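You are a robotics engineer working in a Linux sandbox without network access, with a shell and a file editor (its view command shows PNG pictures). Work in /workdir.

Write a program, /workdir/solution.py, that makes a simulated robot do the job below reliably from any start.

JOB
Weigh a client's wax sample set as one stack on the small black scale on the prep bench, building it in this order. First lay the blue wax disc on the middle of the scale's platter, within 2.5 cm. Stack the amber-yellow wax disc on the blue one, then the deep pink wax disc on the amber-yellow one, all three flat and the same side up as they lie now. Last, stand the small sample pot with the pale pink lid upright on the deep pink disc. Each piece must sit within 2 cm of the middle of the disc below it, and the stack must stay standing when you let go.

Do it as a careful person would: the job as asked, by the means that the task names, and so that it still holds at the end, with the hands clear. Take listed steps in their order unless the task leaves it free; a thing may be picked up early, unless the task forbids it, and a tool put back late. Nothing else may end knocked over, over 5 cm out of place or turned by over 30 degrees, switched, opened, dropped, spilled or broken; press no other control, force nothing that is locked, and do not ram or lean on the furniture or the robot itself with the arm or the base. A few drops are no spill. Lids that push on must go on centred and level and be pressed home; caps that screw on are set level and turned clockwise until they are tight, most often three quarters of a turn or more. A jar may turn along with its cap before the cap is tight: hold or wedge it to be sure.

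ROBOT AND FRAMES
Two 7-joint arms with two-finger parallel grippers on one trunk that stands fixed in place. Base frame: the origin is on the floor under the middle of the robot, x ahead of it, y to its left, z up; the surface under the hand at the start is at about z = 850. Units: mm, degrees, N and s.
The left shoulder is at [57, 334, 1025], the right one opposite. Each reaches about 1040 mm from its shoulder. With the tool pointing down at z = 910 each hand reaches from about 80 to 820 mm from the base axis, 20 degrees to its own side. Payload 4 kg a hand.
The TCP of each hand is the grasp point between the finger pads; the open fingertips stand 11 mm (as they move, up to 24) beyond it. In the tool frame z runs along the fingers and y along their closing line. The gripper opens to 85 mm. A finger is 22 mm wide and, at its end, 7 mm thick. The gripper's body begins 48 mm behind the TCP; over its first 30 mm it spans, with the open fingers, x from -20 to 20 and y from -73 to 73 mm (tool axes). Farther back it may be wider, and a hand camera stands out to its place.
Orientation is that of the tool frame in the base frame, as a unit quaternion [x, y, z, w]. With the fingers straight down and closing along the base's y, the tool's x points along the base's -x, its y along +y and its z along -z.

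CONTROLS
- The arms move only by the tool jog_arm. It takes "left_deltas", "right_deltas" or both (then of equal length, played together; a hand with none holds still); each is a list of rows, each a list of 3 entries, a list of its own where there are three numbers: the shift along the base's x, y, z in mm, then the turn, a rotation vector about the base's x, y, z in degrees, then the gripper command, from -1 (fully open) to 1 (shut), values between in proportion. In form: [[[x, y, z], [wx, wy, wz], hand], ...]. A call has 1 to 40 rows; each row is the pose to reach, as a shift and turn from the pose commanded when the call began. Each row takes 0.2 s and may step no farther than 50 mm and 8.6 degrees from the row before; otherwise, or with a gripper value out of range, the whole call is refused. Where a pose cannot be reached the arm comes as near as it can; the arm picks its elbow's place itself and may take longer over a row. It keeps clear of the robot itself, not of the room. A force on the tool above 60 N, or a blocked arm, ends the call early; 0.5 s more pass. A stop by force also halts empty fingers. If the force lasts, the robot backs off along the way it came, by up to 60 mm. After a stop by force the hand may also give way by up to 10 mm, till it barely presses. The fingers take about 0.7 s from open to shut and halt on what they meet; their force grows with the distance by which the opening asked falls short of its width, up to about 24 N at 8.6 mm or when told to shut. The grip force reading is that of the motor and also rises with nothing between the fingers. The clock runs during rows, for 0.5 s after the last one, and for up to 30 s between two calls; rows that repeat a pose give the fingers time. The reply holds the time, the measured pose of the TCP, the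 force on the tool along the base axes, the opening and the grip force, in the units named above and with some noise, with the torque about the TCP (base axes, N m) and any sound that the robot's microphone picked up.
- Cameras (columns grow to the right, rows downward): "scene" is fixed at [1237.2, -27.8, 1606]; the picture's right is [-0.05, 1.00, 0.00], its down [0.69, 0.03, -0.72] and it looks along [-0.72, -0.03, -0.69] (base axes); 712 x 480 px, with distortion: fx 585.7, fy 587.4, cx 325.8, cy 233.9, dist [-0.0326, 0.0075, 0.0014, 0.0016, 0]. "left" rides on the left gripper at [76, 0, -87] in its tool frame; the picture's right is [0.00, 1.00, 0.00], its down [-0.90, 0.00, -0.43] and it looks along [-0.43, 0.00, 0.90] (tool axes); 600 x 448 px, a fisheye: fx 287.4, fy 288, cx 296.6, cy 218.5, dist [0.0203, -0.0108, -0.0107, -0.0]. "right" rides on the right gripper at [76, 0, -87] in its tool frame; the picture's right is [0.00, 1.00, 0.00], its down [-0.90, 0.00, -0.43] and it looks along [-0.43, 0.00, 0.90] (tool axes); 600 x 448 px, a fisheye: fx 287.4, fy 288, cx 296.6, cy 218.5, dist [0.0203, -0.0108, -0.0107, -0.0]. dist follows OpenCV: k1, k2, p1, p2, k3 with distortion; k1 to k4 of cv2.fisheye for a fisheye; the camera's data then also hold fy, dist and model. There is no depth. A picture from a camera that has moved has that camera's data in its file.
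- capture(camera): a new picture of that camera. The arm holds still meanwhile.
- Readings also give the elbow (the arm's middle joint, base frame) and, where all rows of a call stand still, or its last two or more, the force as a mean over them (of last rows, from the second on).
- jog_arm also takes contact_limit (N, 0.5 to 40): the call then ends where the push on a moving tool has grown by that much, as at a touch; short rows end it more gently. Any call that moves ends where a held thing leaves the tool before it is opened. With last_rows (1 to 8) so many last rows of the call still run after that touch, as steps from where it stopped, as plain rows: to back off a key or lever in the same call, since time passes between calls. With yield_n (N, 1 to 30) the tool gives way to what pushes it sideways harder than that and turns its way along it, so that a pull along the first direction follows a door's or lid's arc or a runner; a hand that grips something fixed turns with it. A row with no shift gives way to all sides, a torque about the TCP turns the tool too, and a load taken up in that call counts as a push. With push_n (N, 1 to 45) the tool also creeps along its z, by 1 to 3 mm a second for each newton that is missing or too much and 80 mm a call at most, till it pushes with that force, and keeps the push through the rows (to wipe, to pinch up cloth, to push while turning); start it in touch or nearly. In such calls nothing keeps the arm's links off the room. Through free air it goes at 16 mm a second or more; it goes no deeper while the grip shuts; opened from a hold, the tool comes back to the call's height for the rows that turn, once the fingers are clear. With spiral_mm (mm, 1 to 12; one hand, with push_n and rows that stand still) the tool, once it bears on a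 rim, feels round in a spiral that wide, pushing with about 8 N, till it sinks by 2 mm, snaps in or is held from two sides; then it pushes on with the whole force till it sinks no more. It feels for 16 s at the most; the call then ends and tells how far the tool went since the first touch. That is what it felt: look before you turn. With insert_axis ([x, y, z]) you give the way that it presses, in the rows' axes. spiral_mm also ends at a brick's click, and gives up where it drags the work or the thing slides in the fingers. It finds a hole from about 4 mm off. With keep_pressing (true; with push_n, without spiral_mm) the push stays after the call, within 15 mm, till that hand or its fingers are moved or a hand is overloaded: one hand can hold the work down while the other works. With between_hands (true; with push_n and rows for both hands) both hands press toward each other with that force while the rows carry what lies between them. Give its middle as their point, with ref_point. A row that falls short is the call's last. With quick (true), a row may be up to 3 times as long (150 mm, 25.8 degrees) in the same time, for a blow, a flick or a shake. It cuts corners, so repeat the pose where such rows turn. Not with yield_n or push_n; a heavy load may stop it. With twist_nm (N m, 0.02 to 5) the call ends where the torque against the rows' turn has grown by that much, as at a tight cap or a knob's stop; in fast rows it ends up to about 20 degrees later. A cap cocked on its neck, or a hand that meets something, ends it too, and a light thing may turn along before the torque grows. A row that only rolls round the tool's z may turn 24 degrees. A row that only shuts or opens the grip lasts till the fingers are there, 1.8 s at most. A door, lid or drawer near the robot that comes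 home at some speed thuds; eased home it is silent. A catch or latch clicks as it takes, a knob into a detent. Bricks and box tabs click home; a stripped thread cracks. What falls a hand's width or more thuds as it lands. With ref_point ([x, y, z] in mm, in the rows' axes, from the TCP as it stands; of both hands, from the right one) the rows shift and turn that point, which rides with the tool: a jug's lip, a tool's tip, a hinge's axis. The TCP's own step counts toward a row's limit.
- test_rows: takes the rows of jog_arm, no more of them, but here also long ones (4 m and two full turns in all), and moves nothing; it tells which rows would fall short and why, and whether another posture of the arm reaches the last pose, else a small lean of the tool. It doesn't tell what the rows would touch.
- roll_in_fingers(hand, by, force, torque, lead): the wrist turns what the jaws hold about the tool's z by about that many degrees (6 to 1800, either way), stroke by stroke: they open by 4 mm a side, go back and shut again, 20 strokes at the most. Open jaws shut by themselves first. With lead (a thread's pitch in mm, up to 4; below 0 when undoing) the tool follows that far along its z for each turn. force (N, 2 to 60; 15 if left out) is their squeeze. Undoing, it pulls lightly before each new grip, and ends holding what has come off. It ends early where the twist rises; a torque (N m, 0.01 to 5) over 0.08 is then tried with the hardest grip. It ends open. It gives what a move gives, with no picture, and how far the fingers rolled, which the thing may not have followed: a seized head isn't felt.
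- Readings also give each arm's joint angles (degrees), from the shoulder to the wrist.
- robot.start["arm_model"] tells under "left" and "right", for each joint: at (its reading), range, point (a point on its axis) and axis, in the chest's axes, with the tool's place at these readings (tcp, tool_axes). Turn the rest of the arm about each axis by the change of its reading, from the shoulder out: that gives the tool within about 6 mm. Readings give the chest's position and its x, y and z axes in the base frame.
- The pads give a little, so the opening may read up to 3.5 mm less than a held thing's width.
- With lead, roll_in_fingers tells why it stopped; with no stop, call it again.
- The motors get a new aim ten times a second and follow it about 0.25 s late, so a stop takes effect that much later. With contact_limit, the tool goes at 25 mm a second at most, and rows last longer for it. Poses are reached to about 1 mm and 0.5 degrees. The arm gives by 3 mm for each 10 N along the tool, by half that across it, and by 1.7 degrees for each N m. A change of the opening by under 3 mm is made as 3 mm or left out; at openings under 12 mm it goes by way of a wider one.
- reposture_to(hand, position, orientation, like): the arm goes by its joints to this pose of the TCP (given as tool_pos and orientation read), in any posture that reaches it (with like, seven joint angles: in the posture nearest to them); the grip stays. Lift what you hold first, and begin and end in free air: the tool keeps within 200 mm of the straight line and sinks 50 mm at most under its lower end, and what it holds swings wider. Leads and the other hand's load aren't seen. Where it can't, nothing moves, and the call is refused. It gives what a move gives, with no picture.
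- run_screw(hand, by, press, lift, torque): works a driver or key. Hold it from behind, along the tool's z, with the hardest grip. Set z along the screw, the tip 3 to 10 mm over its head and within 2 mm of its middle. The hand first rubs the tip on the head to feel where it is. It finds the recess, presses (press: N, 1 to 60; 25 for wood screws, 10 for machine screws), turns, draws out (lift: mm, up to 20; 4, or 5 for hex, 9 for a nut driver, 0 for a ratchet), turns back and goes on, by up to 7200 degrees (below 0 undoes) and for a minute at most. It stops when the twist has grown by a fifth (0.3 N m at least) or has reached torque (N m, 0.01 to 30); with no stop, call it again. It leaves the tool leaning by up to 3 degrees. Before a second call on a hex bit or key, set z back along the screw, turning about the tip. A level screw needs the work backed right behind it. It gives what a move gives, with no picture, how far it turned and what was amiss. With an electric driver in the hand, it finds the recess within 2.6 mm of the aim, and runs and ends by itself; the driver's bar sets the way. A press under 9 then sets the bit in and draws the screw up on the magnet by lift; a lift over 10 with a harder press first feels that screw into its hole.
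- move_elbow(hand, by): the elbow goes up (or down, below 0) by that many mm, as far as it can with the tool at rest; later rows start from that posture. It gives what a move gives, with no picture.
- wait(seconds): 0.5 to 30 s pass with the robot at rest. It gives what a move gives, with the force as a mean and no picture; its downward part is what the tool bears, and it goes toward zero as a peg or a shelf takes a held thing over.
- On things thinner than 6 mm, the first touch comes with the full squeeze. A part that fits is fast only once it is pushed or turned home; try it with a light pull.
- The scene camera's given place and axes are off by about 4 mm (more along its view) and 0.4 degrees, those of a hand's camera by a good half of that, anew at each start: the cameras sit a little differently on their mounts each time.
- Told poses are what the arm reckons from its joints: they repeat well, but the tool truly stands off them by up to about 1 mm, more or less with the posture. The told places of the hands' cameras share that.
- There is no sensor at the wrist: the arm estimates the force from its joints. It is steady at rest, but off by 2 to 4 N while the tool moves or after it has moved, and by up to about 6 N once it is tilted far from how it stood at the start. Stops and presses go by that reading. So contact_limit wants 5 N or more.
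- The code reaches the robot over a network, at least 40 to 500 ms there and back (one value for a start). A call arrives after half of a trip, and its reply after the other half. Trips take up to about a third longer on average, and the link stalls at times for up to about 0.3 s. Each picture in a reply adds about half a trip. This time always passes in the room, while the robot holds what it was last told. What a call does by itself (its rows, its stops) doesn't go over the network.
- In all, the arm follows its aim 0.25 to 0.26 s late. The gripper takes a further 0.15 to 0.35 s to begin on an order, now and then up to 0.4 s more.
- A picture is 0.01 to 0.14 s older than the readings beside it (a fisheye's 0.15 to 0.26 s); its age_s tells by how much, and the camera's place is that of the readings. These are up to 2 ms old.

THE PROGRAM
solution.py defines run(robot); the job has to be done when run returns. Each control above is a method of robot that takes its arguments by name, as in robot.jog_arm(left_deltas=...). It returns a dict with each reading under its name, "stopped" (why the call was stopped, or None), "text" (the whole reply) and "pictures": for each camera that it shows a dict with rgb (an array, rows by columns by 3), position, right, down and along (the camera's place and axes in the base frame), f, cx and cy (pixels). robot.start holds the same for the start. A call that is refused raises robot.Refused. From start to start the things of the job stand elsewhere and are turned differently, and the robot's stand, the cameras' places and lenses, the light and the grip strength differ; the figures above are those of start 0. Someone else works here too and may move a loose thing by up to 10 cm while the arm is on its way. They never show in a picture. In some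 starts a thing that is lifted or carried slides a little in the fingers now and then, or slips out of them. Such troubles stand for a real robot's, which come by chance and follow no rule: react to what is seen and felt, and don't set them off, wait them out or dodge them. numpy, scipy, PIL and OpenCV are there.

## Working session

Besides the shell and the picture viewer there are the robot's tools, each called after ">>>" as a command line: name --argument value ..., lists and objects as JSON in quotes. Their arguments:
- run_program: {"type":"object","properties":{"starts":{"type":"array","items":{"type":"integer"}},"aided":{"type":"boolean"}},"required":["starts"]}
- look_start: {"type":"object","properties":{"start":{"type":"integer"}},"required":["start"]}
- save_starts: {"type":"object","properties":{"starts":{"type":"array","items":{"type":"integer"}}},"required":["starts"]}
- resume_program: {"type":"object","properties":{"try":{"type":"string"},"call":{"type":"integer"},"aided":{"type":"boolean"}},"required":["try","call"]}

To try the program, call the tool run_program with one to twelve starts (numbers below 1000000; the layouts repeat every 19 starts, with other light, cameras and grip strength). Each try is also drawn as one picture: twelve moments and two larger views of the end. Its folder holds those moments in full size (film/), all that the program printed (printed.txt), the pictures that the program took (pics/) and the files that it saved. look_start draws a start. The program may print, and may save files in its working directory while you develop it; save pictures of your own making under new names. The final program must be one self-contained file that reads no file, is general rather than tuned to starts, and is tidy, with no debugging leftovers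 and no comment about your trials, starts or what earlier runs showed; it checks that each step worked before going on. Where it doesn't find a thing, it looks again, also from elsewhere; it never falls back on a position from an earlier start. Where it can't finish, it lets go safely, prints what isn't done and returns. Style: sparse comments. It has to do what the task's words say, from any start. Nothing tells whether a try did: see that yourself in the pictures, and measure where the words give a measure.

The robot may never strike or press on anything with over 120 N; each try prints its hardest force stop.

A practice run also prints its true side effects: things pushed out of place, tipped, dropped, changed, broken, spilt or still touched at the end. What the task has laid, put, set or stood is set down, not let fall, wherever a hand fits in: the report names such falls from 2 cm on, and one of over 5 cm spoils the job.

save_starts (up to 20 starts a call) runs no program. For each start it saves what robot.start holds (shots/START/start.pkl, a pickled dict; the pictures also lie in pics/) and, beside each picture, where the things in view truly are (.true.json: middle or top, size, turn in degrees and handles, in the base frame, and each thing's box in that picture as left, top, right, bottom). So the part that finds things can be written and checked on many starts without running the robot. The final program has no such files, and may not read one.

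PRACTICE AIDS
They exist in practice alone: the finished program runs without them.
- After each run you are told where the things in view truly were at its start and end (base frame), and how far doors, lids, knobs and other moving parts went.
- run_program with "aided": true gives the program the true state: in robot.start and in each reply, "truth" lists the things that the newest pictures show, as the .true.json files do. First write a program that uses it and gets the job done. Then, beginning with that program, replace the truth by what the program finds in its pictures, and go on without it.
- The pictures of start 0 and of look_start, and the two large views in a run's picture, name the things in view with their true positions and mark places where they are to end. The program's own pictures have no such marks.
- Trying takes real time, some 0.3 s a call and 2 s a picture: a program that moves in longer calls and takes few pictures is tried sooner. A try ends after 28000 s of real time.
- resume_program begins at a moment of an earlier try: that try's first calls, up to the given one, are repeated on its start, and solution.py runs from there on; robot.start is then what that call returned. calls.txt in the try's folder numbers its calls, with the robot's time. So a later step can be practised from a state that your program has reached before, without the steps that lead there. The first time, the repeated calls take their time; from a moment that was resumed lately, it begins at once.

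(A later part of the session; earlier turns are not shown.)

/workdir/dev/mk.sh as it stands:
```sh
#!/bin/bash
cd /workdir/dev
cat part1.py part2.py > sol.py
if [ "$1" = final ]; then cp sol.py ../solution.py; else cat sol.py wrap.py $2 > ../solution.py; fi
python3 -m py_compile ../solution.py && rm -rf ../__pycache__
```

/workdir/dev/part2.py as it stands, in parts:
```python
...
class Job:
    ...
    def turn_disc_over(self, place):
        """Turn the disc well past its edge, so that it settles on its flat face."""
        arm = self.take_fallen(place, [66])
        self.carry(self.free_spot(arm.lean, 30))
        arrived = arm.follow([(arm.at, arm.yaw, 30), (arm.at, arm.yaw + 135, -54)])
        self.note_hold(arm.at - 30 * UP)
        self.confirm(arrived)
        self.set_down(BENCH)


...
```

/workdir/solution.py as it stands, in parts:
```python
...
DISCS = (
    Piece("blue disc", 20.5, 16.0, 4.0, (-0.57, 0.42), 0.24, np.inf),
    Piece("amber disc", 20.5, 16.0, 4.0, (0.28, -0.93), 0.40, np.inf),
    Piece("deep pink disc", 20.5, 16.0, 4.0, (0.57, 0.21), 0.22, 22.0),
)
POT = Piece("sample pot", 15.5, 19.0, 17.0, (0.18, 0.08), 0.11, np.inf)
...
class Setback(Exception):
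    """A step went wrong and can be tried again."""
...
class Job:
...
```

>>> run_program --starts '[211,212,213,214]' --aided true

```text
start 211: the program ran to its end; ended at 295 s after 154 calls; force stops 0; side effects: none; picture: runs/029_start211/film.png
truly, at the start (base frame, mm): azulene wax tablet middle [471.0, 64.0, 858.0], turned 97.0 degrees; bench scale pan top [810.0, -170.0, 883.0], turned -90.0 degrees; honey wax tablet middle [640.0, 317.0, 858.0], turned -54.0 degrees; rose wax tablet middle [485.0, 372.0, 858.0], turned 34.0 degrees; sample pot of cream middle [606.0, 246.0, 859.0], turned 49.0 degrees; bench cloth middle [537.0, -98.0, 853.0], its own corners [[647.0, -191.0, 853.0], [632.0, 6.0, 854.0], [434.0, -8.0, 853.0], [449.0, -205.0, 853.0]], 100% lying open; bench scale tare button middle [724.0, -216.0, 875.0], slid to -0.0 (shut 0.0, open 3.0); bench scale middle [793.0, -170.0, 861.0], turned -90.0 degrees; open tub of contact gel middle [760.0, 340.0, 875.0], turned -90.0 degrees; bench scale platter middle [812.0, -170.0, 881.0], slid to 0.4 (shut 0.0, open 6.0); gel spatula middle [740.0, 130.0, 855.0], turned 94.0 degrees; prep bench end stack top drawer middle [617.0, -39.0, 698.0], slid to 0.0 (shut 0.0, open 343.0)
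truly, at the end (base frame, mm): azulene wax tablet middle [808.0, -171.0, 890.0], turned 77.0 degrees; bench scale pan top [810.0, -170.0, 882.0], turned -90.0 degrees; honey wax tablet middle [809.0, -171.0, 906.0], turned -91.0 degrees; rose wax tablet middle [810.0, -169.0, 922.0], turned -3.0 degrees; sample pot of cream middle [810.0, -168.0, 940.0], turned 20.0 degrees
truly, parts that move: bench scale tare button slides from 0 (shut) to 3 (open) mm: -0 at the start, -0 to -0 on the way, -0 at the end; bench scale platter slides from 0 (shut) to 6 (open) mm: 0.4 at the start, 0.4 to 2.2 on the way, 0.7 at the end; prep bench end stack top drawer slides from 0 (shut) to 343 (open) mm: 0 at the start, 0 to 0 on the way, 0 at the end; cordless firming wand power switch turns from -7 (shut) to 7 (open) degrees: -7 at the start, -7 to -7 on the way, -7 at the end; label printer print button slides from 0 (shut) to 3 (open) mm: -0 at the start, -0 to -0 on the way, -0 at the end; mask mixer start button slides from 0 (shut) to 3 (open) mm: -0 at the start, -0 to -0 on the way, -0 at the end; tint shaker start button slides from 0 (shut) to 3 (open) mm: -0 at the start, -0 to -0 on the way, -0 at the end
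relay left blue disc
The blue disc is in place, 1 mm off the middle.
relay left amber disc
Trying the amber disc again: it slipped out of the fingers.
Trying the amber disc again: it slipped out of the fingers.
The amber disc is in place, 1 mm off the middle.
relay left deep pink disc
The deep pink disc is in place, 2 mm off the middle.
relay left sample pot
The sample pot is in place, 1 mm off the middle.
The stack is complete.

start 212: the program ran to its end; ended at 264 s after 139 calls; force stops 0; side effects: none; picture: runs/029_start212/film.png
truly, at the start (base frame, mm): azulene wax tablet middle [521.0, 75.0, 858.0], turned 75.0 degrees; bench scale pan top [810.0, -220.0, 883.0], turned -90.0 degrees; honey wax tablet middle [619.0, 242.0, 858.0], turned 128.0 degrees; rose wax tablet middle [459.0, 137.0, 858.0], turned 170.0 degrees; sample pot of cream middle [607.0, 73.0, 859.0], turned -120.0 degrees; bench cloth middle [537.0, -148.0, 853.0], its own corners [[647.0, -241.0, 853.0], [632.0, -44.0, 854.0], [434.0, -58.0, 853.0], [449.0, -255.0, 853.0]], 100% lying open; bench scale tare button middle [724.0, -266.0, 875.0], slid to -0.0 (shut 0.0, open 3.0); gel spatula middle [740.0, 80.0, 855.0], turned 94.0 degrees; prep bench end stack top drawer middle [617.0, -89.0, 698.0], slid to 0.0 (shut 0.0, open 343.0); open tub of contact gel middle [760.0, 290.0, 875.0], turned -90.0 degrees; bench scale middle [793.0, -220.0, 861.0], turned -90.0 degrees; bench scale platter middle [812.0, -220.0, 881.0], slid to 0.4 (shut 0.0, open 6.0)
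truly, at the end (base frame, mm): azulene wax tablet middle [809.0, -221.0, 890.0], turned 112.0 degrees; bench scale pan top [810.0, -220.0, 882.0], turned -90.0 degrees; honey wax tablet middle [811.0, -221.0, 906.0], turned 91.0 degrees; rose wax tablet middle [812.0, -221.0, 922.0], turned 142.0 degrees; sample pot of cream middle [814.0, -222.0, 940.0], turned -143.0 degrees; bench cloth middle [537.0, -148.0, 853.0], its own corners [[647.0, -241.0, 853.0], [632.0, -44.0, 854.0], [434.0, -58.0, 853.0], [449.0, -255.0, 853.0]], 100% lying open
truly, parts that move: bench scale tare button slides from 0 (shut) to 3 (open) mm: -0 at the start, -0 to -0 on the way, -0 at the end; prep bench end stack top drawer slides from 0 (shut) to 343 (open) mm: 0 at the start, 0 to 0 on the way, 0 at the end; bench scale platter slides from 0 (shut) to 6 (open) mm: 0.4 at the start, 0.4 to 2.3 on the way, 0.7 at the end; cordless firming wand power switch turns from -7 (shut) to 7 (open) degrees: -7 at the start, -7 to -7 on the way, -7 at the end; label printer print button slides from 0 (shut) to 3 (open) mm: -0 at the start, -0 to -0 on the way, -0 at the end; prep bench second-row stack top drawer slides from 0 (shut) to 343 (open) mm: -0 at the start, -0 to -0 on the way, -0 at the end
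relay left blue disc
The blue disc is in place, 2 mm off the middle.
relay left amber disc
The amber disc is in place, 2 mm off the middle.
relay left deep pink disc
The deep pink disc is in place, 2 mm off the middle.
relay left sample pot
The sample pot is in place, 1 mm off the middle.
The stack is complete.

start 213: the program ran to its end; ended at 308 s after 140 calls; force stops 0; side effects: none; picture: runs/029_start213/film.png
truly, at the start (base frame, mm): azulene wax tablet middle [615.0, 83.0, 858.0], turned -157.0 degrees; bench scale pan top [810.0, -220.0, 883.0], turned -90.0 degrees; honey wax tablet middle [454.0, 241.0, 858.0], turned 23.0 degrees; rose wax tablet middle [585.0, 305.0, 858.0], turned 62.0 degrees; sample pot of cream middle [686.0, 128.0, 859.0], turned 50.0 degrees; bench cloth middle [537.0, -148.0, 853.0], its own corners [[647.0, -241.0, 853.0], [632.0, -44.0, 854.0], [434.0, -58.0, 853.0], [449.0, -255.0, 853.0]], 100% lying open; bench scale tare button middle [724.0, -266.0, 875.0], slid to -0.0 (shut 0.0, open 3.0); open tub of contact gel middle [760.0, 290.0, 875.0], turned -90.0 degrees; gel spatula middle [740.0, 80.0, 855.0], turned 94.0 degrees; prep bench end stack top drawer middle [617.0, -89.0, 698.0], slid to 0.0 (shut 0.0, open 343.0); bench scale middle [793.0, -220.0, 861.0], turned -90.0 degrees; prep bench second-row stack top drawer middle [617.0, 372.0, 698.0], slid to -0.0 (shut 0.0, open 343.0); bench scale platter middle [812.0, -220.0, 881.0], slid to 0.4 (shut 0.0, open 6.0)
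truly, at the end (base frame, mm): azulene wax tablet middle [809.0, -219.0, 890.0], turned -179.0 degrees; bench scale pan top [810.0, -220.0, 882.0], turned -90.0 degrees; honey wax tablet middle [811.0, -219.0, 906.0], turned 8.0 degrees; rose wax tablet middle [813.0, -219.0, 922.0], turned 20.0 degrees; sample pot of cream middle [814.0, -219.0, 940.0], turned 22.0 degrees; bench cloth middle [537.0, -148.0, 853.0], its own corners [[647.0, -241.0, 853.0], [632.0, -44.0, 854.0], [434.0, -58.0, 853.0], [449.0, -255.0, 853.0]], 100% lying open
truly, parts that move: bench scale tare button slides from 0 (shut) to 3 (open) mm: -0 at the start, -0 to -0 on the way, -0 at the end; prep bench end stack top drawer slides from 0 (shut) to 343 (open) mm: 0 at the start, 0 to 0 on the way, 0 at the end; prep bench second-row stack top drawer slides from 0 (shut) to 343 (open) mm: -0 at the start, -0 to -0 on the way, -0 at the end; bench scale platter slides from 0 (shut) to 6 (open) mm: 0.4 at the start, 0.4 to 1.9 on the way, 0.7 at the end; cordless firming wand power switch turns from -7 (shut) to 7 (open) degrees: -7 at the start, -7 to -7 on the way, -7 at the end; label printer print button slides from 0 (shut) to 3 (open) mm: -0 at the start, -0 to -0 on the way, -0 at the end
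relay left blue disc
The blue disc is in place, 2 mm off the middle.
relay left amber disc
The amber disc is in place, 2 mm off the middle.
relay left deep pink disc
The deep pink disc is in place, 2 mm off the middle.
relay left sample pot
The sample pot is in place, 1 mm off the middle.
The stack is complete.

start 214: the program ran to its end; ended at 312 s after 148 calls; force stops 0; side effects: none; picture: runs/029_start214/film.png
truly, at the start (base frame, mm): azulene wax tablet middle [666.0, 62.0, 858.0], turned -170.0 degrees; bench scale pan top [810.0, -220.0, 883.0], turned -90.0 degrees; honey wax tablet middle [492.0, 12.0, 858.0], turned 121.0 degrees; rose wax tablet middle [610.0, 338.0, 858.0], turned 118.0 degrees; sample pot of cream middle [648.0, 144.0, 859.0], turned -141.0 degrees; bench cloth middle [537.0, -148.0, 853.0], its own corners [[647.0, -241.0, 853.0], [632.0, -44.0, 854.0], [434.0, -58.0, 853.0], [449.0, -255.0, 853.0]], 100% lying open; open tub of contact gel middle [760.0, 290.0, 875.0], turned -90.0 degrees; bench scale tare button middle [724.0, -266.0, 875.0], slid to -0.0 (shut 0.0, open 3.0); gel spatula middle [740.0, 80.0, 855.0], turned 94.0 degrees; prep bench end stack top drawer middle [617.0, -89.0, 698.0], slid to 0.0 (shut 0.0, open 343.0); bench scale middle [793.0, -220.0, 861.0], turned -90.0 degrees; prep bench second-row stack top drawer middle [617.0, 372.0, 698.0], slid to -0.0 (shut 0.0, open 343.0); bench scale platter middle [812.0, -220.0, 881.0], slid to 0.4 (shut 0.0, open 6.0)
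truly, at the end (base frame, mm): azulene wax tablet middle [809.0, -219.0, 890.0], turned 164.0 degrees; bench scale pan top [810.0, -220.0, 882.0], turned -90.0 degrees; honey wax tablet middle [809.0, -218.0, 906.0], turned 104.0 degrees; rose wax tablet middle [807.0, -218.0, 922.0], turned 77.0 degrees; sample pot of cream middle [806.0, -218.0, 940.0], turned -175.0 degrees; bench cloth middle [537.0, -148.0, 853.0], its own corners [[647.0, -241.0, 853.0], [632.0, -44.0, 854.0], [434.0, -58.0, 853.0], [449.0, -255.0, 853.0]], 100% lying open
truly, parts that move: bench scale tare button slides from 0 (shut) to 3 (open) mm: -0 at the start, -0 to -0 on the way, -0 at the end; prep bench end stack top drawer slides from 0 (shut) to 343 (open) mm: 0 at the start, 0 to 0 on the way, 0 at the end; prep bench second-row stack top drawer slides from 0 (shut) to 343 (open) mm: -0 at the start, -0 to -0 on the way, -0 at the end; bench scale platter slides from 0 (shut) to 6 (open) mm: 0.4 at the start, 0.4 to 2.1 on the way, 0.7 at the end; cordless firming wand power switch turns from -7 (shut) to 7 (open) degrees: -7 at the start, -7 to -7 on the way, -7 at the end; label printer print button slides from 0 (shut) to 3 (open) mm: -0 at the start, -0 to -0 on the way, -0 at the end; mask mixer start button slides from 0 (shut) to 3 (open) mm: -0 at the start, -0 to -0 on the way, -0 at the end
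relay left blue disc
The blue disc is in place, 1 mm off the middle.
relay left amber disc
The amber disc is in place, 1 mm off the middle.
relay left deep pink disc
The deep pink disc is in place, 2 mm off the middle.
relay left sample pot
Trying the sample pot again: it has moved.
The sample pot is in place, 1 mm off the middle.
The stack is complete.
```

```bash
cd /workdir/dev && sed -i 's/self.carry(self.free_spot(arm.lean, 30))/self.carry(self.free_spot(arm.lean, 15))/' part2.py && ./mk.sh dev && grep -n "free_spot" part2.py
```

```text
548:    def free_spot(self, *leans):
559:        self.carry(self.free_spot(self.arm.lean))
605:        self.carry(self.free_spot(arm.lean, lean))
615:        self.carry(self.free_spot(arm.lean, 15))
```

>>> run_program --starts '[205]' --aided true

```text
start 205: the program ran to its end; ended at 175 s after 98 calls; force stops 0; side effects: none; picture: runs/030_start205/film.png
truly, at the start (base frame, mm): azulene wax tablet middle [713.0, 254.0, 858.0], turned 90.0 degrees; bench scale pan top [810.0, -170.0, 883.0], turned -90.0 degrees; honey wax tablet middle [453.0, 47.0, 858.0], turned -89.0 degrees; rose wax tablet middle [534.0, 236.0, 858.0], turned -78.0 degrees; sample pot of cream middle [679.0, -10.0, 859.0], turned 68.0 degrees; bench cloth middle [537.0, -98.0, 853.0], its own corners [[647.0, -191.0, 853.0], [632.0, 6.0, 854.0], [434.0, -8.0, 853.0], [449.0, -205.0, 853.0]], 100% lying open; bench scale tare button middle [724.0, -216.0, 875.0], slid to -0.0 (shut 0.0, open 3.0); open tub of contact gel middle [760.0, 340.0, 875.0], turned -90.0 degrees; gel spatula middle [740.0, 130.0, 855.0], turned 94.0 degrees; prep bench second-row stack top drawer middle [617.0, 422.0, 698.0], slid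 to -0.0 (shut 0.0, open 343.0); bench scale middle [793.0, -170.0, 861.0], turned -90.0 degrees; bench scale platter middle [812.0, -170.0, 881.0], slid to 0.4 (shut 0.0, open 6.0); prep bench end stack top drawer middle [617.0, -39.0, 698.0], slid to 0.0 (shut 0.0, open 343.0); clay brush middle [815.0, 120.0, 856.0], turned 87.0 degrees
truly, at the end (base frame, mm): azulene wax tablet middle [808.0, -171.0, 890.0], turned 80.0 degrees; bench scale pan top [810.0, -170.0, 882.0], turned -90.0 degrees; honey wax tablet middle [808.0, -169.0, 906.0], turned -110.0 degrees; rose wax tablet middle [808.0, -170.0, 922.0], turned -111.0 degrees; sample pot of cream middle [807.0, -171.0, 940.0], turned 59.0 degrees
truly, parts that move: bench scale tare button slides from 0 (shut) to 3 (open) mm: -0 at the start, -0 to -0 on the way, -0 at the end; prep bench second-row stack top drawer slides from 0 (shut) to 343 (open) mm: -0 at the start, -0 to -0 on the way, -0 at the end; bench scale platter slides from 0 (shut) to 6 (open) mm: 0.4 at the start, 0.4 to 1.7 on the way, 0.7 at the end; prep bench end stack top drawer slides from 0 (shut) to 343 (open) mm: 0 at the start, 0 to 0 on the way, 0 at the end; cordless firming wand power switch turns from -7 (shut) to 7 (open) degrees: -7 at the start, -7 to -7 on the way, -7 at the end; label printer print button slides from 0 (shut) to 3 (open) mm: -0 at the start, -0 to -0 on the way, -0 at the end; prep bench end stack second drawer slides from 0 (shut) to 343 (open) mm: 0 at the start, 0 to 0 on the way, 0 at the end; prep bench second-row stack second drawer slides from 0 (shut) to 343 (open) mm: 0 at the start, 0 to 0 on the way, 0 at the end
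The blue disc is in place, 2 mm off the middle.
Trying the amber disc again: it has moved.
The amber disc is in place, 1 mm off the middle.
The deep pink disc is in place, 1 mm off the middle.
The sample pot is in place, 1 mm off the middle.
The stack is complete.
```

```bash
cd /workdir && cat > dev/x_stage.py <<'E'

_pick = Job.pick
def _new_pick(self, place):
    done = self.__dict__.setdefault('staged', set())
    if self.piece in done or self.piece is DISCS[int(self.robot.start['truth'][0]['centre'][0]) % 3]:
        return _pick(self, place)
    done.add(self.piece)
    (self.tip_pot if self.piece is POT else self.turn_disc_over)(place)
    raise Setback('staged')
Job.pick = _new_pick
E
dev/mk.sh dev dev/x_stage.py 2>/dev/null || dev/mk.sh dev x_stage.py; tail -3 solution.py
```

```text
    tap = _Tap(robot)
    try: _run(tap)
    finally: _pickle.dump(tap.log, open('log.pkl', 'wb'))
```

>>> run_program --starts '[215,216,217,218,219,220]' --aided true

```text
start 215: the program ran to its end; ended at 217 s after 113 calls; force stops 0; side effects: none; picture: runs/031_start215/film.png
truly, at the start (base frame, mm): azulene wax tablet middle [666.0, 191.0, 858.0], turned 128.0 degrees; bench scale pan top [810.0, -270.0, 883.0], turned -90.0 degrees; honey wax tablet middle [458.0, 49.0, 858.0], turned -82.0 degrees; rose wax tablet middle [649.0, 26.0, 858.0], turned -26.0 degrees; sample pot of cream middle [547.0, 89.0, 859.0], turned 106.0 degrees; bench cloth middle [537.0, -198.0, 853.0], its own corners [[647.0, -291.0, 853.0], [632.0, -94.0, 854.0], [434.0, -108.0, 853.0], [449.0, -305.0, 853.0]], 100% lying open; bench scale tare button middle [724.0, -316.0, 875.0], slid to -0.0 (shut 0.0, open 3.0); open tub of contact gel middle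 [760.0, 240.0, 875.0], turned -90.0 degrees; bench scale middle [793.0, -270.0, 861.0], turned -90.0 degrees; bench scale platter middle [812.0, -270.0, 881.0], slid to 0.4 (shut 0.0, open 6.0); prep bench second-row stack top drawer middle [617.0, 322.0, 698.0], slid to -0.0 (shut 0.0, open 343.0); prep bench end stack top drawer middle [617.0, -139.0, 698.0], slid to 0.0 (shut 0.0, open 343.0); gel spatula middle [740.0, 30.0, 855.0], turned 94.0 degrees; practice belly pad middle [810.0, 460.0, 880.0], turned -90.0 degrees
truly, at the end (base frame, mm): azulene wax tablet middle [810.0, -271.0, 890.0], turned 99.0 degrees; bench scale pan top [810.0, -270.0, 882.0], turned -90.0 degrees; honey wax tablet middle [811.0, -270.0, 906.0], turned -116.0 degrees; rose wax tablet middle [811.0, -270.0, 922.0], turned -49.0 degrees; sample pot of cream middle [811.0, -270.0, 940.0], turned 76.0 degrees; bench cloth middle [537.0, -198.0, 853.0], its own corners [[647.0, -291.0, 853.0], [632.0, -94.0, 854.0], [434.0, -108.0, 853.0], [449.0, -305.0, 853.0]], 100% lying open
truly, parts that move: bench scale tare button slides from 0 (shut) to 3 (open) mm: -0 at the start, -0 to -0 on the way, -0 at the end; bench scale platter slides from 0 (shut) to 6 (open) mm: 0.4 at the start, 0.4 to 1.9 on the way, 0.7 at the end; prep bench second-row stack top drawer slides from 0 (shut) to 343 (open) mm: -0 at the start, -0 to -0 on the way, -0 at the end; prep bench end stack top drawer slides from 0 (shut) to 343 (open) mm: 0 at the start, 0 to 0 on the way, 0 at the end; cordless firming wand power switch turns from -7 (shut) to 7 (open) degrees: -7 at the start, -7 to -7 on the way, -7 at the end; label printer print button slides from 0 (shut) to 3 (open) mm: -0 at the start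, -0 to -0 on the way, -0 at the end; prep bench end stack second drawer slides from 0 (shut) to 343 (open) mm: 0 at the start, 0 to 0 on the way, 0 at the end
The blue disc is in place, 1 mm off the middle.
Trying the amber disc again: it slipped out of the fingers.
The amber disc is in place, 1 mm off the middle.
The deep pink disc is in place, 0 mm off the middle.
Trying the sample pot again: it has moved.
The sample pot is in place, 0 mm off the middle.
The stack is complete.

start 216: the program ran to its end; ended at 169 s after 99 calls; force stops 0; side effects: none; picture: runs/031_start216/film.png
truly, at the start (base frame, mm): azulene wax tablet middle [493.0, 108.0, 858.0], turned -116.0 degrees; bench scale pan top [810.0, -170.0, 883.0], turned -90.0 degrees; honey wax tablet middle [629.0, 380.0, 858.0], turned -19.0 degrees; rose wax tablet middle [444.0, 290.0, 858.0], turned -131.0 degrees; sample pot of cream middle [662.0, 46.0, 859.0], turned -144.0 degrees; bench cloth middle [537.0, -98.0, 853.0], its own corners [[647.0, -191.0, 853.0], [632.0, 6.0, 854.0], [434.0, -8.0, 853.0], [449.0, -205.0, 853.0]], 100% lying open; bench scale tare button middle [724.0, -216.0, 875.0], slid to -0.0 (shut 0.0, open 3.0); bench scale middle [793.0, -170.0, 861.0], turned -90.0 degrees; prep bench end stack top drawer middle [617.0, -39.0, 698.0], slid to 0.0 (shut 0.0, open 343.0); bench scale platter middle [812.0, -170.0, 881.0], slid to 0.4 (shut 0.0, open 6.0); gel spatula middle [740.0, 130.0, 855.0], turned 94.0 degrees; open tub of contact gel middle [760.0, 340.0, 875.0], turned -90.0 degrees
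truly, at the end (base frame, mm): azulene wax tablet middle [810.0, -171.0, 890.0], turned -144.0 degrees; bench scale pan top [810.0, -170.0, 882.0], turned -90.0 degrees; honey wax tablet middle [811.0, -171.0, 906.0], turned -55.0 degrees; rose wax tablet middle [813.0, -172.0, 922.0], turned -167.0 degrees; sample pot of cream middle [813.0, -171.0, 940.0], turned -159.0 degrees
truly, parts that move: bench scale tare button slides from 0 (shut) to 3 (open) mm: -0 at the start, -0 to -0 on the way, -0 at the end; prep bench end stack top drawer slides from 0 (shut) to 343 (open) mm: 0 at the start, 0 to 0 on the way, 0 at the end; bench scale platter slides from 0 (shut) to 6 (open) mm: 0.4 at the start, 0.4 to 2.3 on the way, 0.7 at the end; cordless firming wand power switch turns from -7 (shut) to 7 (open) degrees: -7 at the start, -7 to -7 on the way, -7 at the end; label printer print button slides from 0 (shut) to 3 (open) mm: -0 at the start, -0 to -0 on the way, -0 at the end; prep bench second-row stack top drawer slides from 0 (shut) to 343 (open) mm: -0 at the start, -0 to -0 on the way, -0 at the end; prep bench end stack second drawer slides from 0 (shut) to 343 (open) mm: 0 at the start, 0 to 0 on the way, 0 at the end; prep bench second-row stack second drawer slides from 0 (shut) to 343 (open) mm: 0 at the start, 0 to 0 on the way, 0 at the end
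The blue disc is in place, 1 mm off the middle.
The amber disc is in place, 1 mm off the middle.
Trying the deep pink disc again: it has moved.
The deep pink disc is in place, 2 mm off the middle.
The sample pot is in place, 0 mm off the middle.
The stack is complete.

start 217: the program ran to its end; ended at 177 s after 91 calls; force stops 0; side effects: none; picture: runs/031_start217/film.png
truly, at the start (base frame, mm): azulene wax tablet middle [610.0, 310.0, 858.0], turned 18.0 degrees; bench scale pan top [810.0, -170.0, 883.0], turned -90.0 degrees; honey wax tablet middle [589.0, 384.0, 858.0], turned 37.0 degrees; rose wax tablet middle [496.0, 179.0, 858.0], turned -113.0 degrees; sample pot of cream middle [502.0, 106.0, 859.0], turned -10.0 degrees; bench cloth middle [537.0, -98.0, 853.0], its own corners [[647.0, -191.0, 853.0], [632.0, 6.0, 854.0], [434.0, -8.0, 853.0], [449.0, -205.0, 853.0]], 100% lying open; open tub of contact gel middle [760.0, 340.0, 875.0], turned -90.0 degrees; bench scale tare button middle [724.0, -216.0, 875.0], slid to -0.0 (shut 0.0, open 3.0); gel spatula middle [740.0, 130.0, 855.0], turned 94.0 degrees; bench scale middle [793.0, -170.0, 861.0], turned -90.0 degrees; prep bench second-row stack top drawer middle [617.0, 422.0, 698.0], slid to -0.0 (shut 0.0, open 343.0); bench scale platter middle [812.0, -170.0, 881.0], slid to 0.4 (shut 0.0, open 6.0)
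truly, at the end (base frame, mm): azulene wax tablet middle [809.0, -171.0, 890.0], turned -15.0 degrees; bench scale pan top [810.0, -170.0, 882.0], turned -90.0 degrees; honey wax tablet middle [811.0, -171.0, 906.0], turned 0.0 degrees; rose wax tablet middle [813.0, -170.0, 922.0], turned -146.0 degrees; sample pot of cream middle [816.0, -170.0, 940.0], turned -38.0 degrees
truly, parts that move: bench scale tare button slides from 0 (shut) to 3 (open) mm: -0 at the start, -0 to -0 on the way, -0 at the end; prep bench second-row stack top drawer slides from 0 (shut) to 343 (open) mm: -0 at the start, -0 to -0 on the way, -0 at the end; bench scale platter slides from 0 (shut) to 6 (open) mm: 0.4 at the start, 0.4 to 2.3 on the way, 0.7 at the end; cordless firming wand power switch turns from -7 (shut) to 7 (open) degrees: -7 at the start, -7 to -7 on the way, -7 at the end; label printer print button slides from 0 (shut) to 3 (open) mm: -0 at the start, -0 to -0 on the way, -0 at the end; prep bench end stack top drawer slides from 0 (shut) to 343 (open) mm: 0 at the start, 0 to 0 on the way, 0 at the end; prep bench second-row stack second drawer slides from 0 (shut) to 343 (open) mm: 0 at the start, 0 to 0 on the way, 0 at the end; prep bench end stack second drawer slides from 0 (shut) to 343 (open) mm: 0 at the start, 0 to 0 on the way, 0 at the end
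The blue disc is in place, 2 mm off the middle.
The amber disc is in place, 2 mm off the middle.
The deep pink disc is in place, 2 mm off the middle.
The sample pot is in place, 2 mm off the middle.
The stack is complete.

start 218: the program ran to its end; ended at 160 s after 98 calls; force stops 0; side effects: none; picture: runs/031_start218/film.png
truly, at the start (base frame, mm): azulene wax tablet middle [740.0, -109.0, 858.0], turned -140.0 degrees; bench scale pan top [810.0, -270.0, 883.0], turned -90.0 degrees; honey wax tablet middle [531.0, 67.0, 858.0], turned 4.0 degrees; rose wax tablet middle [565.0, 171.0, 858.0], turned -176.0 degrees; sample pot of cream middle [669.0, -133.0, 859.0], turned -78.0 degrees; bench cloth middle [537.0, -198.0, 853.0], its own corners [[647.0, -291.0, 853.0], [632.0, -94.0, 854.0], [434.0, -108.0, 853.0], [449.0, -305.0, 853.0]], 100% lying open; bench scale tare button middle [724.0, -316.0, 875.0], slid to -0.0 (shut 0.0, open 3.0); prep bench end stack top drawer middle [617.0, -139.0, 698.0], slid to 0.0 (shut 0.0, open 343.0); bench scale middle [793.0, -270.0, 861.0], turned -90.0 degrees; gel spatula middle [740.0, 30.0, 855.0], turned 94.0 degrees; bench scale platter middle [812.0, -270.0, 881.0], slid to 0.4 (shut 0.0, open 6.0)
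truly, at the end (base frame, mm): azulene wax tablet middle [812.0, -272.0, 890.0], turned 170.0 degrees; bench scale pan top [810.0, -270.0, 882.0], turned -90.0 degrees; honey wax tablet middle [814.0, -271.0, 906.0], turned -27.0 degrees; rose wax tablet middle [817.0, -271.0, 922.0], turned 148.0 degrees; sample pot of cream middle [821.0, -271.0, 940.0], turned -87.0 degrees; bench cloth middle [537.0, -198.0, 853.0], its own corners [[647.0, -291.0, 853.0], [632.0, -94.0, 854.0], [434.0, -108.0, 853.0], [449.0, -305.0, 853.0]], 100% lying open
truly, parts that move: bench scale tare button slides from 0 (shut) to 3 (open) mm: -0 at the start, -0 to -0 on the way, -0 at the end; prep bench end stack top drawer slides from 0 (shut) to 343 (open) mm: 0 at the start, 0 to 0 on the way, 0 at the end; bench scale platter slides from 0 (shut) to 6 (open) mm: 0.4 at the start, 0.4 to 2 on the way, 0.7 at the end; cordless firming wand power switch turns from -7 (shut) to 7 (open) degrees: -7 at the start, -7 to -7 on the way, -7 at the end; label printer print button slides from 0 (shut) to 3 (open) mm: -0 at the start, -0 to -0 on the way, -0 at the end; prep bench second-row stack top drawer slides from 0 (shut) to 343 (open) mm: -0 at the start, -0 to -0 on the way, -0 at the end; prep bench end stack second drawer slides from 0 (shut) to 343 (open) mm: 0 at the start, 0 to 0 on the way, 0 at the end; prep bench second-row stack second drawer slides from 0 (shut) to 343 (open) mm: 0 at the start, 0 to 0 on the way, 0 at the end
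Trying the blue disc again: it has moved.
The blue disc is in place, 3 mm off the middle.
The amber disc is in place, 3 mm off the middle.
The deep pink disc is in place, 4 mm off the middle.
The sample pot is in place, 3 mm off the middle.
The stack is complete.

start 219: the program ran to its end; ended at 248 s after 122 calls; force stops 0; side effects: none; picture: runs/031_start219/film.png
truly, at the start (base frame, mm): azulene wax tablet middle [613.0, 37.0, 858.0], turned -12.0 degrees; bench scale pan top [810.0, -270.0, 883.0], turned -90.0 degrees; honey wax tablet middle [633.0, 212.0, 858.0], turned -15.0 degrees; rose wax tablet middle [602.0, 354.0, 858.0], turned 167.0 degrees; sample pot of cream middle [453.0, 88.0, 859.0], turned 16.0 degrees; bench cloth middle [537.0, -198.0, 853.0], its own corners [[647.0, -291.0, 853.0], [632.0, -94.0, 854.0], [434.0, -108.0, 853.0], [449.0, -305.0, 853.0]], 100% lying open; open tub of contact gel middle [760.0, 240.0, 875.0], turned -90.0 degrees; prep bench second-row stack top drawer middle [617.0, 322.0, 698.0], slid to -0.0 (shut 0.0, open 343.0); practice belly pad middle [810.0, 460.0, 880.0], turned -90.0 degrees; gel spatula middle [740.0, 30.0, 855.0], turned 94.0 degrees; bench scale tare button middle [724.0, -316.0, 875.0], slid to -0.0 (shut 0.0, open 3.0)
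truly, at the end (base frame, mm): azulene wax tablet middle [809.0, -268.0, 890.0], turned -43.0 degrees; bench scale pan top [810.0, -270.0, 882.0], turned -90.0 degrees; honey wax tablet middle [811.0, -267.0, 906.0], turned -45.0 degrees; rose wax tablet middle [814.0, -267.0, 922.0], turned 125.0 degrees; sample pot of cream middle [814.0, -266.0, 940.0], turned -20.0 degrees; bench cloth middle [537.0, -198.0, 853.0], its own corners [[647.0, -291.0, 853.0], [632.0, -94.0, 854.0], [434.0, -108.0, 853.0], [449.0, -305.0, 853.0]], 100% lying open
truly, parts that move: prep bench second-row stack top drawer slides from 0 (shut) to 343 (open) mm: -0 at the start, -0 to -0 on the way, -0 at the end; bench scale tare button slides from 0 (shut) to 3 (open) mm: -0 at the start, -0 to -0 on the way, -0 at the end; bench scale platter slides from 0 (shut) to 6 (open) mm: 0.4 at the start, 0.4 to 1.8 on the way, 0.7 at the end; cordless firming wand power switch turns from -7 (shut) to 7 (open) degrees: -7 at the start, -7 to -7 on the way, -7 at the end; prep bench end stack top drawer slides from 0 (shut) to 343 (open) mm: 0 at the start, 0 to 0 on the way, 0 at the end; label printer print button slides from 0 (shut) to 3 (open) mm: -0 at the start, -0 to -0 on the way, -0 at the end; mask mixer start button slides from 0 (shut) to 3 (open) mm: -0 at the start, -0 to -0 on the way, -0 at the end
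Trying the blue disc again: it has moved.
Trying the blue disc again: it slipped out of the fingers.
The blue disc is in place, 2 mm off the middle.
Trying the amber disc again: it slipped out of the fingers.
The amber disc is in place, 3 mm off the middle.
The deep pink disc is in place, 1 mm off the middle.
The sample pot is in place, 2 mm off the middle.
The stack is complete.

start 220: the program ran to its end; ended at 252 s after 149 calls; force stops 0; side effects: none; picture: runs/031_start220/film.png
truly, at the start (base frame, mm): azulene wax tablet middle [547.0, 235.0, 858.0], turned 27.0 degrees; bench scale pan top [810.0, -220.0, 883.0], turned -90.0 degrees; honey wax tablet middle [674.0, -23.0, 858.0], turned 92.0 degrees; rose wax tablet middle [514.0, 139.0, 858.0], turned -124.0 degrees; sample pot of cream middle [641.0, 208.0, 859.0], turned 152.0 degrees; bench cloth middle [537.0, -148.0, 853.0], its own corners [[647.0, -241.0, 853.0], [632.0, -44.0, 854.0], [434.0, -58.0, 853.0], [449.0, -255.0, 853.0]], 100% lying open
truly, at the end (base frame, mm): azulene wax tablet middle [810.0, -219.0, 890.0], turned 20.0 degrees; bench scale pan top [810.0, -220.0, 882.0], turned -90.0 degrees; honey wax tablet middle [811.0, -219.0, 906.0], turned 81.0 degrees; rose wax tablet middle [812.0, -217.0, 922.0], turned -157.0 degrees; sample pot of cream middle [813.0, -216.0, 940.0], turned 123.0 degrees; bench cloth middle [537.0, -148.0, 853.0], its own corners [[647.0, -241.0, 853.0], [632.0, -44.0, 854.0], [434.0, -58.0, 853.0], [449.0, -255.0, 853.0]], 100% lying open
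truly, parts that move: bench scale tare button slides from 0 (shut) to 3 (open) mm: -0 at the start, -0 to -0 on the way, -0 at the end; bench scale platter slides from 0 (shut) to 6 (open) mm: 0.4 at the start, 0.4 to 2 on the way, 0.7 at the end; cordless firming wand power switch turns from -7 (shut) to 7 (open) degrees: -7 at the start, -7 to -7 on the way, -7 at the end; label printer print button slides from 0 (shut) to 3 (open) mm: -0 at the start, -0 to -0 on the way, -0 at the end; prep bench second-row stack top drawer slides from 0 (shut) to 343 (open) mm: -0 at the start, -0 to -0 on the way, -0 at the end; prep bench end stack top drawer slides from 0 (shut) to 343 (open) mm: 0 at the start, 0 to 0 on the way, 0 at the end; prep bench second-row stack second drawer slides from 0 (shut) to 343 (open) mm: 0 at the start, 0 to 0 on the way, 0 at the end
Trying the blue disc again: it slipped out of the fingers.
Trying the blue disc again: it is not between the fingers.
Trying the blue disc again: it slipped out of the fingers.
Trying the blue disc again: it slipped out of the fingers.
The blue disc is in place, 2 mm off the middle.
The amber disc is in place, 1 mm off the middle.
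Trying the deep pink disc again: it slipped out of the fingers.
The deep pink disc is in place, 2 mm off the middle.
The sample pot is in place, 0 mm off the middle.
The stack is complete.
```

```bash
cd /workdir && python3 - <<'E'
import glob,re,numpy as np
rows=[]
for f in sorted(glob.glob('runs/0*/trace.txt')):
    if f[5:8] not in ('018','025','029','030','031'): continue
    l=[x for x in open(f) if 'PIC' in x][-1]
    P={k:(np.array(eval(v)),int(t)) for k,v,t in re.findall(r'(azul|hone|rose|samp)(\[[^\]]*\])t(\d+)',l)}
    if len(P)<4 or P['samp'][0][2]<930: continue
    p=np.array([P[k][0] for k in ('azul','hone','rose','samp')])
    rows.append((np.linalg.norm(p[3,:2]-p[0,:2]),f[5:-10],np.linalg.norm(np.diff(p[:,:2],axis=0),axis=1).round(1),[P[k][1] for k in P]))
rows.sort(key=lambda r:-r[0])
for r in rows[:6]: print('%.1f'%r[0],*r[1:])
print(len(rows),np.median([r[0] for r in rows]))
E
python3 - <<'E'
import cv2,glob
f=sorted(glob.glob('/workdir/runs/031_start218/film/*'));print([x.split('/')[-1] for x in f])
E
```

```text
9.1 031_start218 [2.2 3.  4. ] [0, 0, 0, 0]
8.9 018_start111 [3.2 3.6 2.2] [0, 0, 0, 0]
8.5 018_start103 [3.2 2.8 3.2] [0, 0, 0, 0]
7.6 018_start104 [4.1 2.2 2. ] [0, 0, 0, 0]
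7.6 025_start204 [4.1 1.4 2.2] [0, 0, 0, 0]
7.1 031_start217 [2.  2.2 3. ] [0, 0, 0, 0]
33 4.47213595499958
['00_0s.png', '01_13s.png', '02_20s.png', '03_37s.png', '04_52s.png', '05_67s.png', '06_79s.png', '07_94s.png', '08_106s.png', '09_130s.png', '10_138s.png', '11_160s.png']
```

```bash
cd /workdir && dev/mk.sh dev x_stage.py; tail -3 solution.py
```

```text
    (self.tip_pot if self.piece is POT else self.turn_disc_over)(place)
    raise Setback('staged')
Job.pick = _new_pick
```

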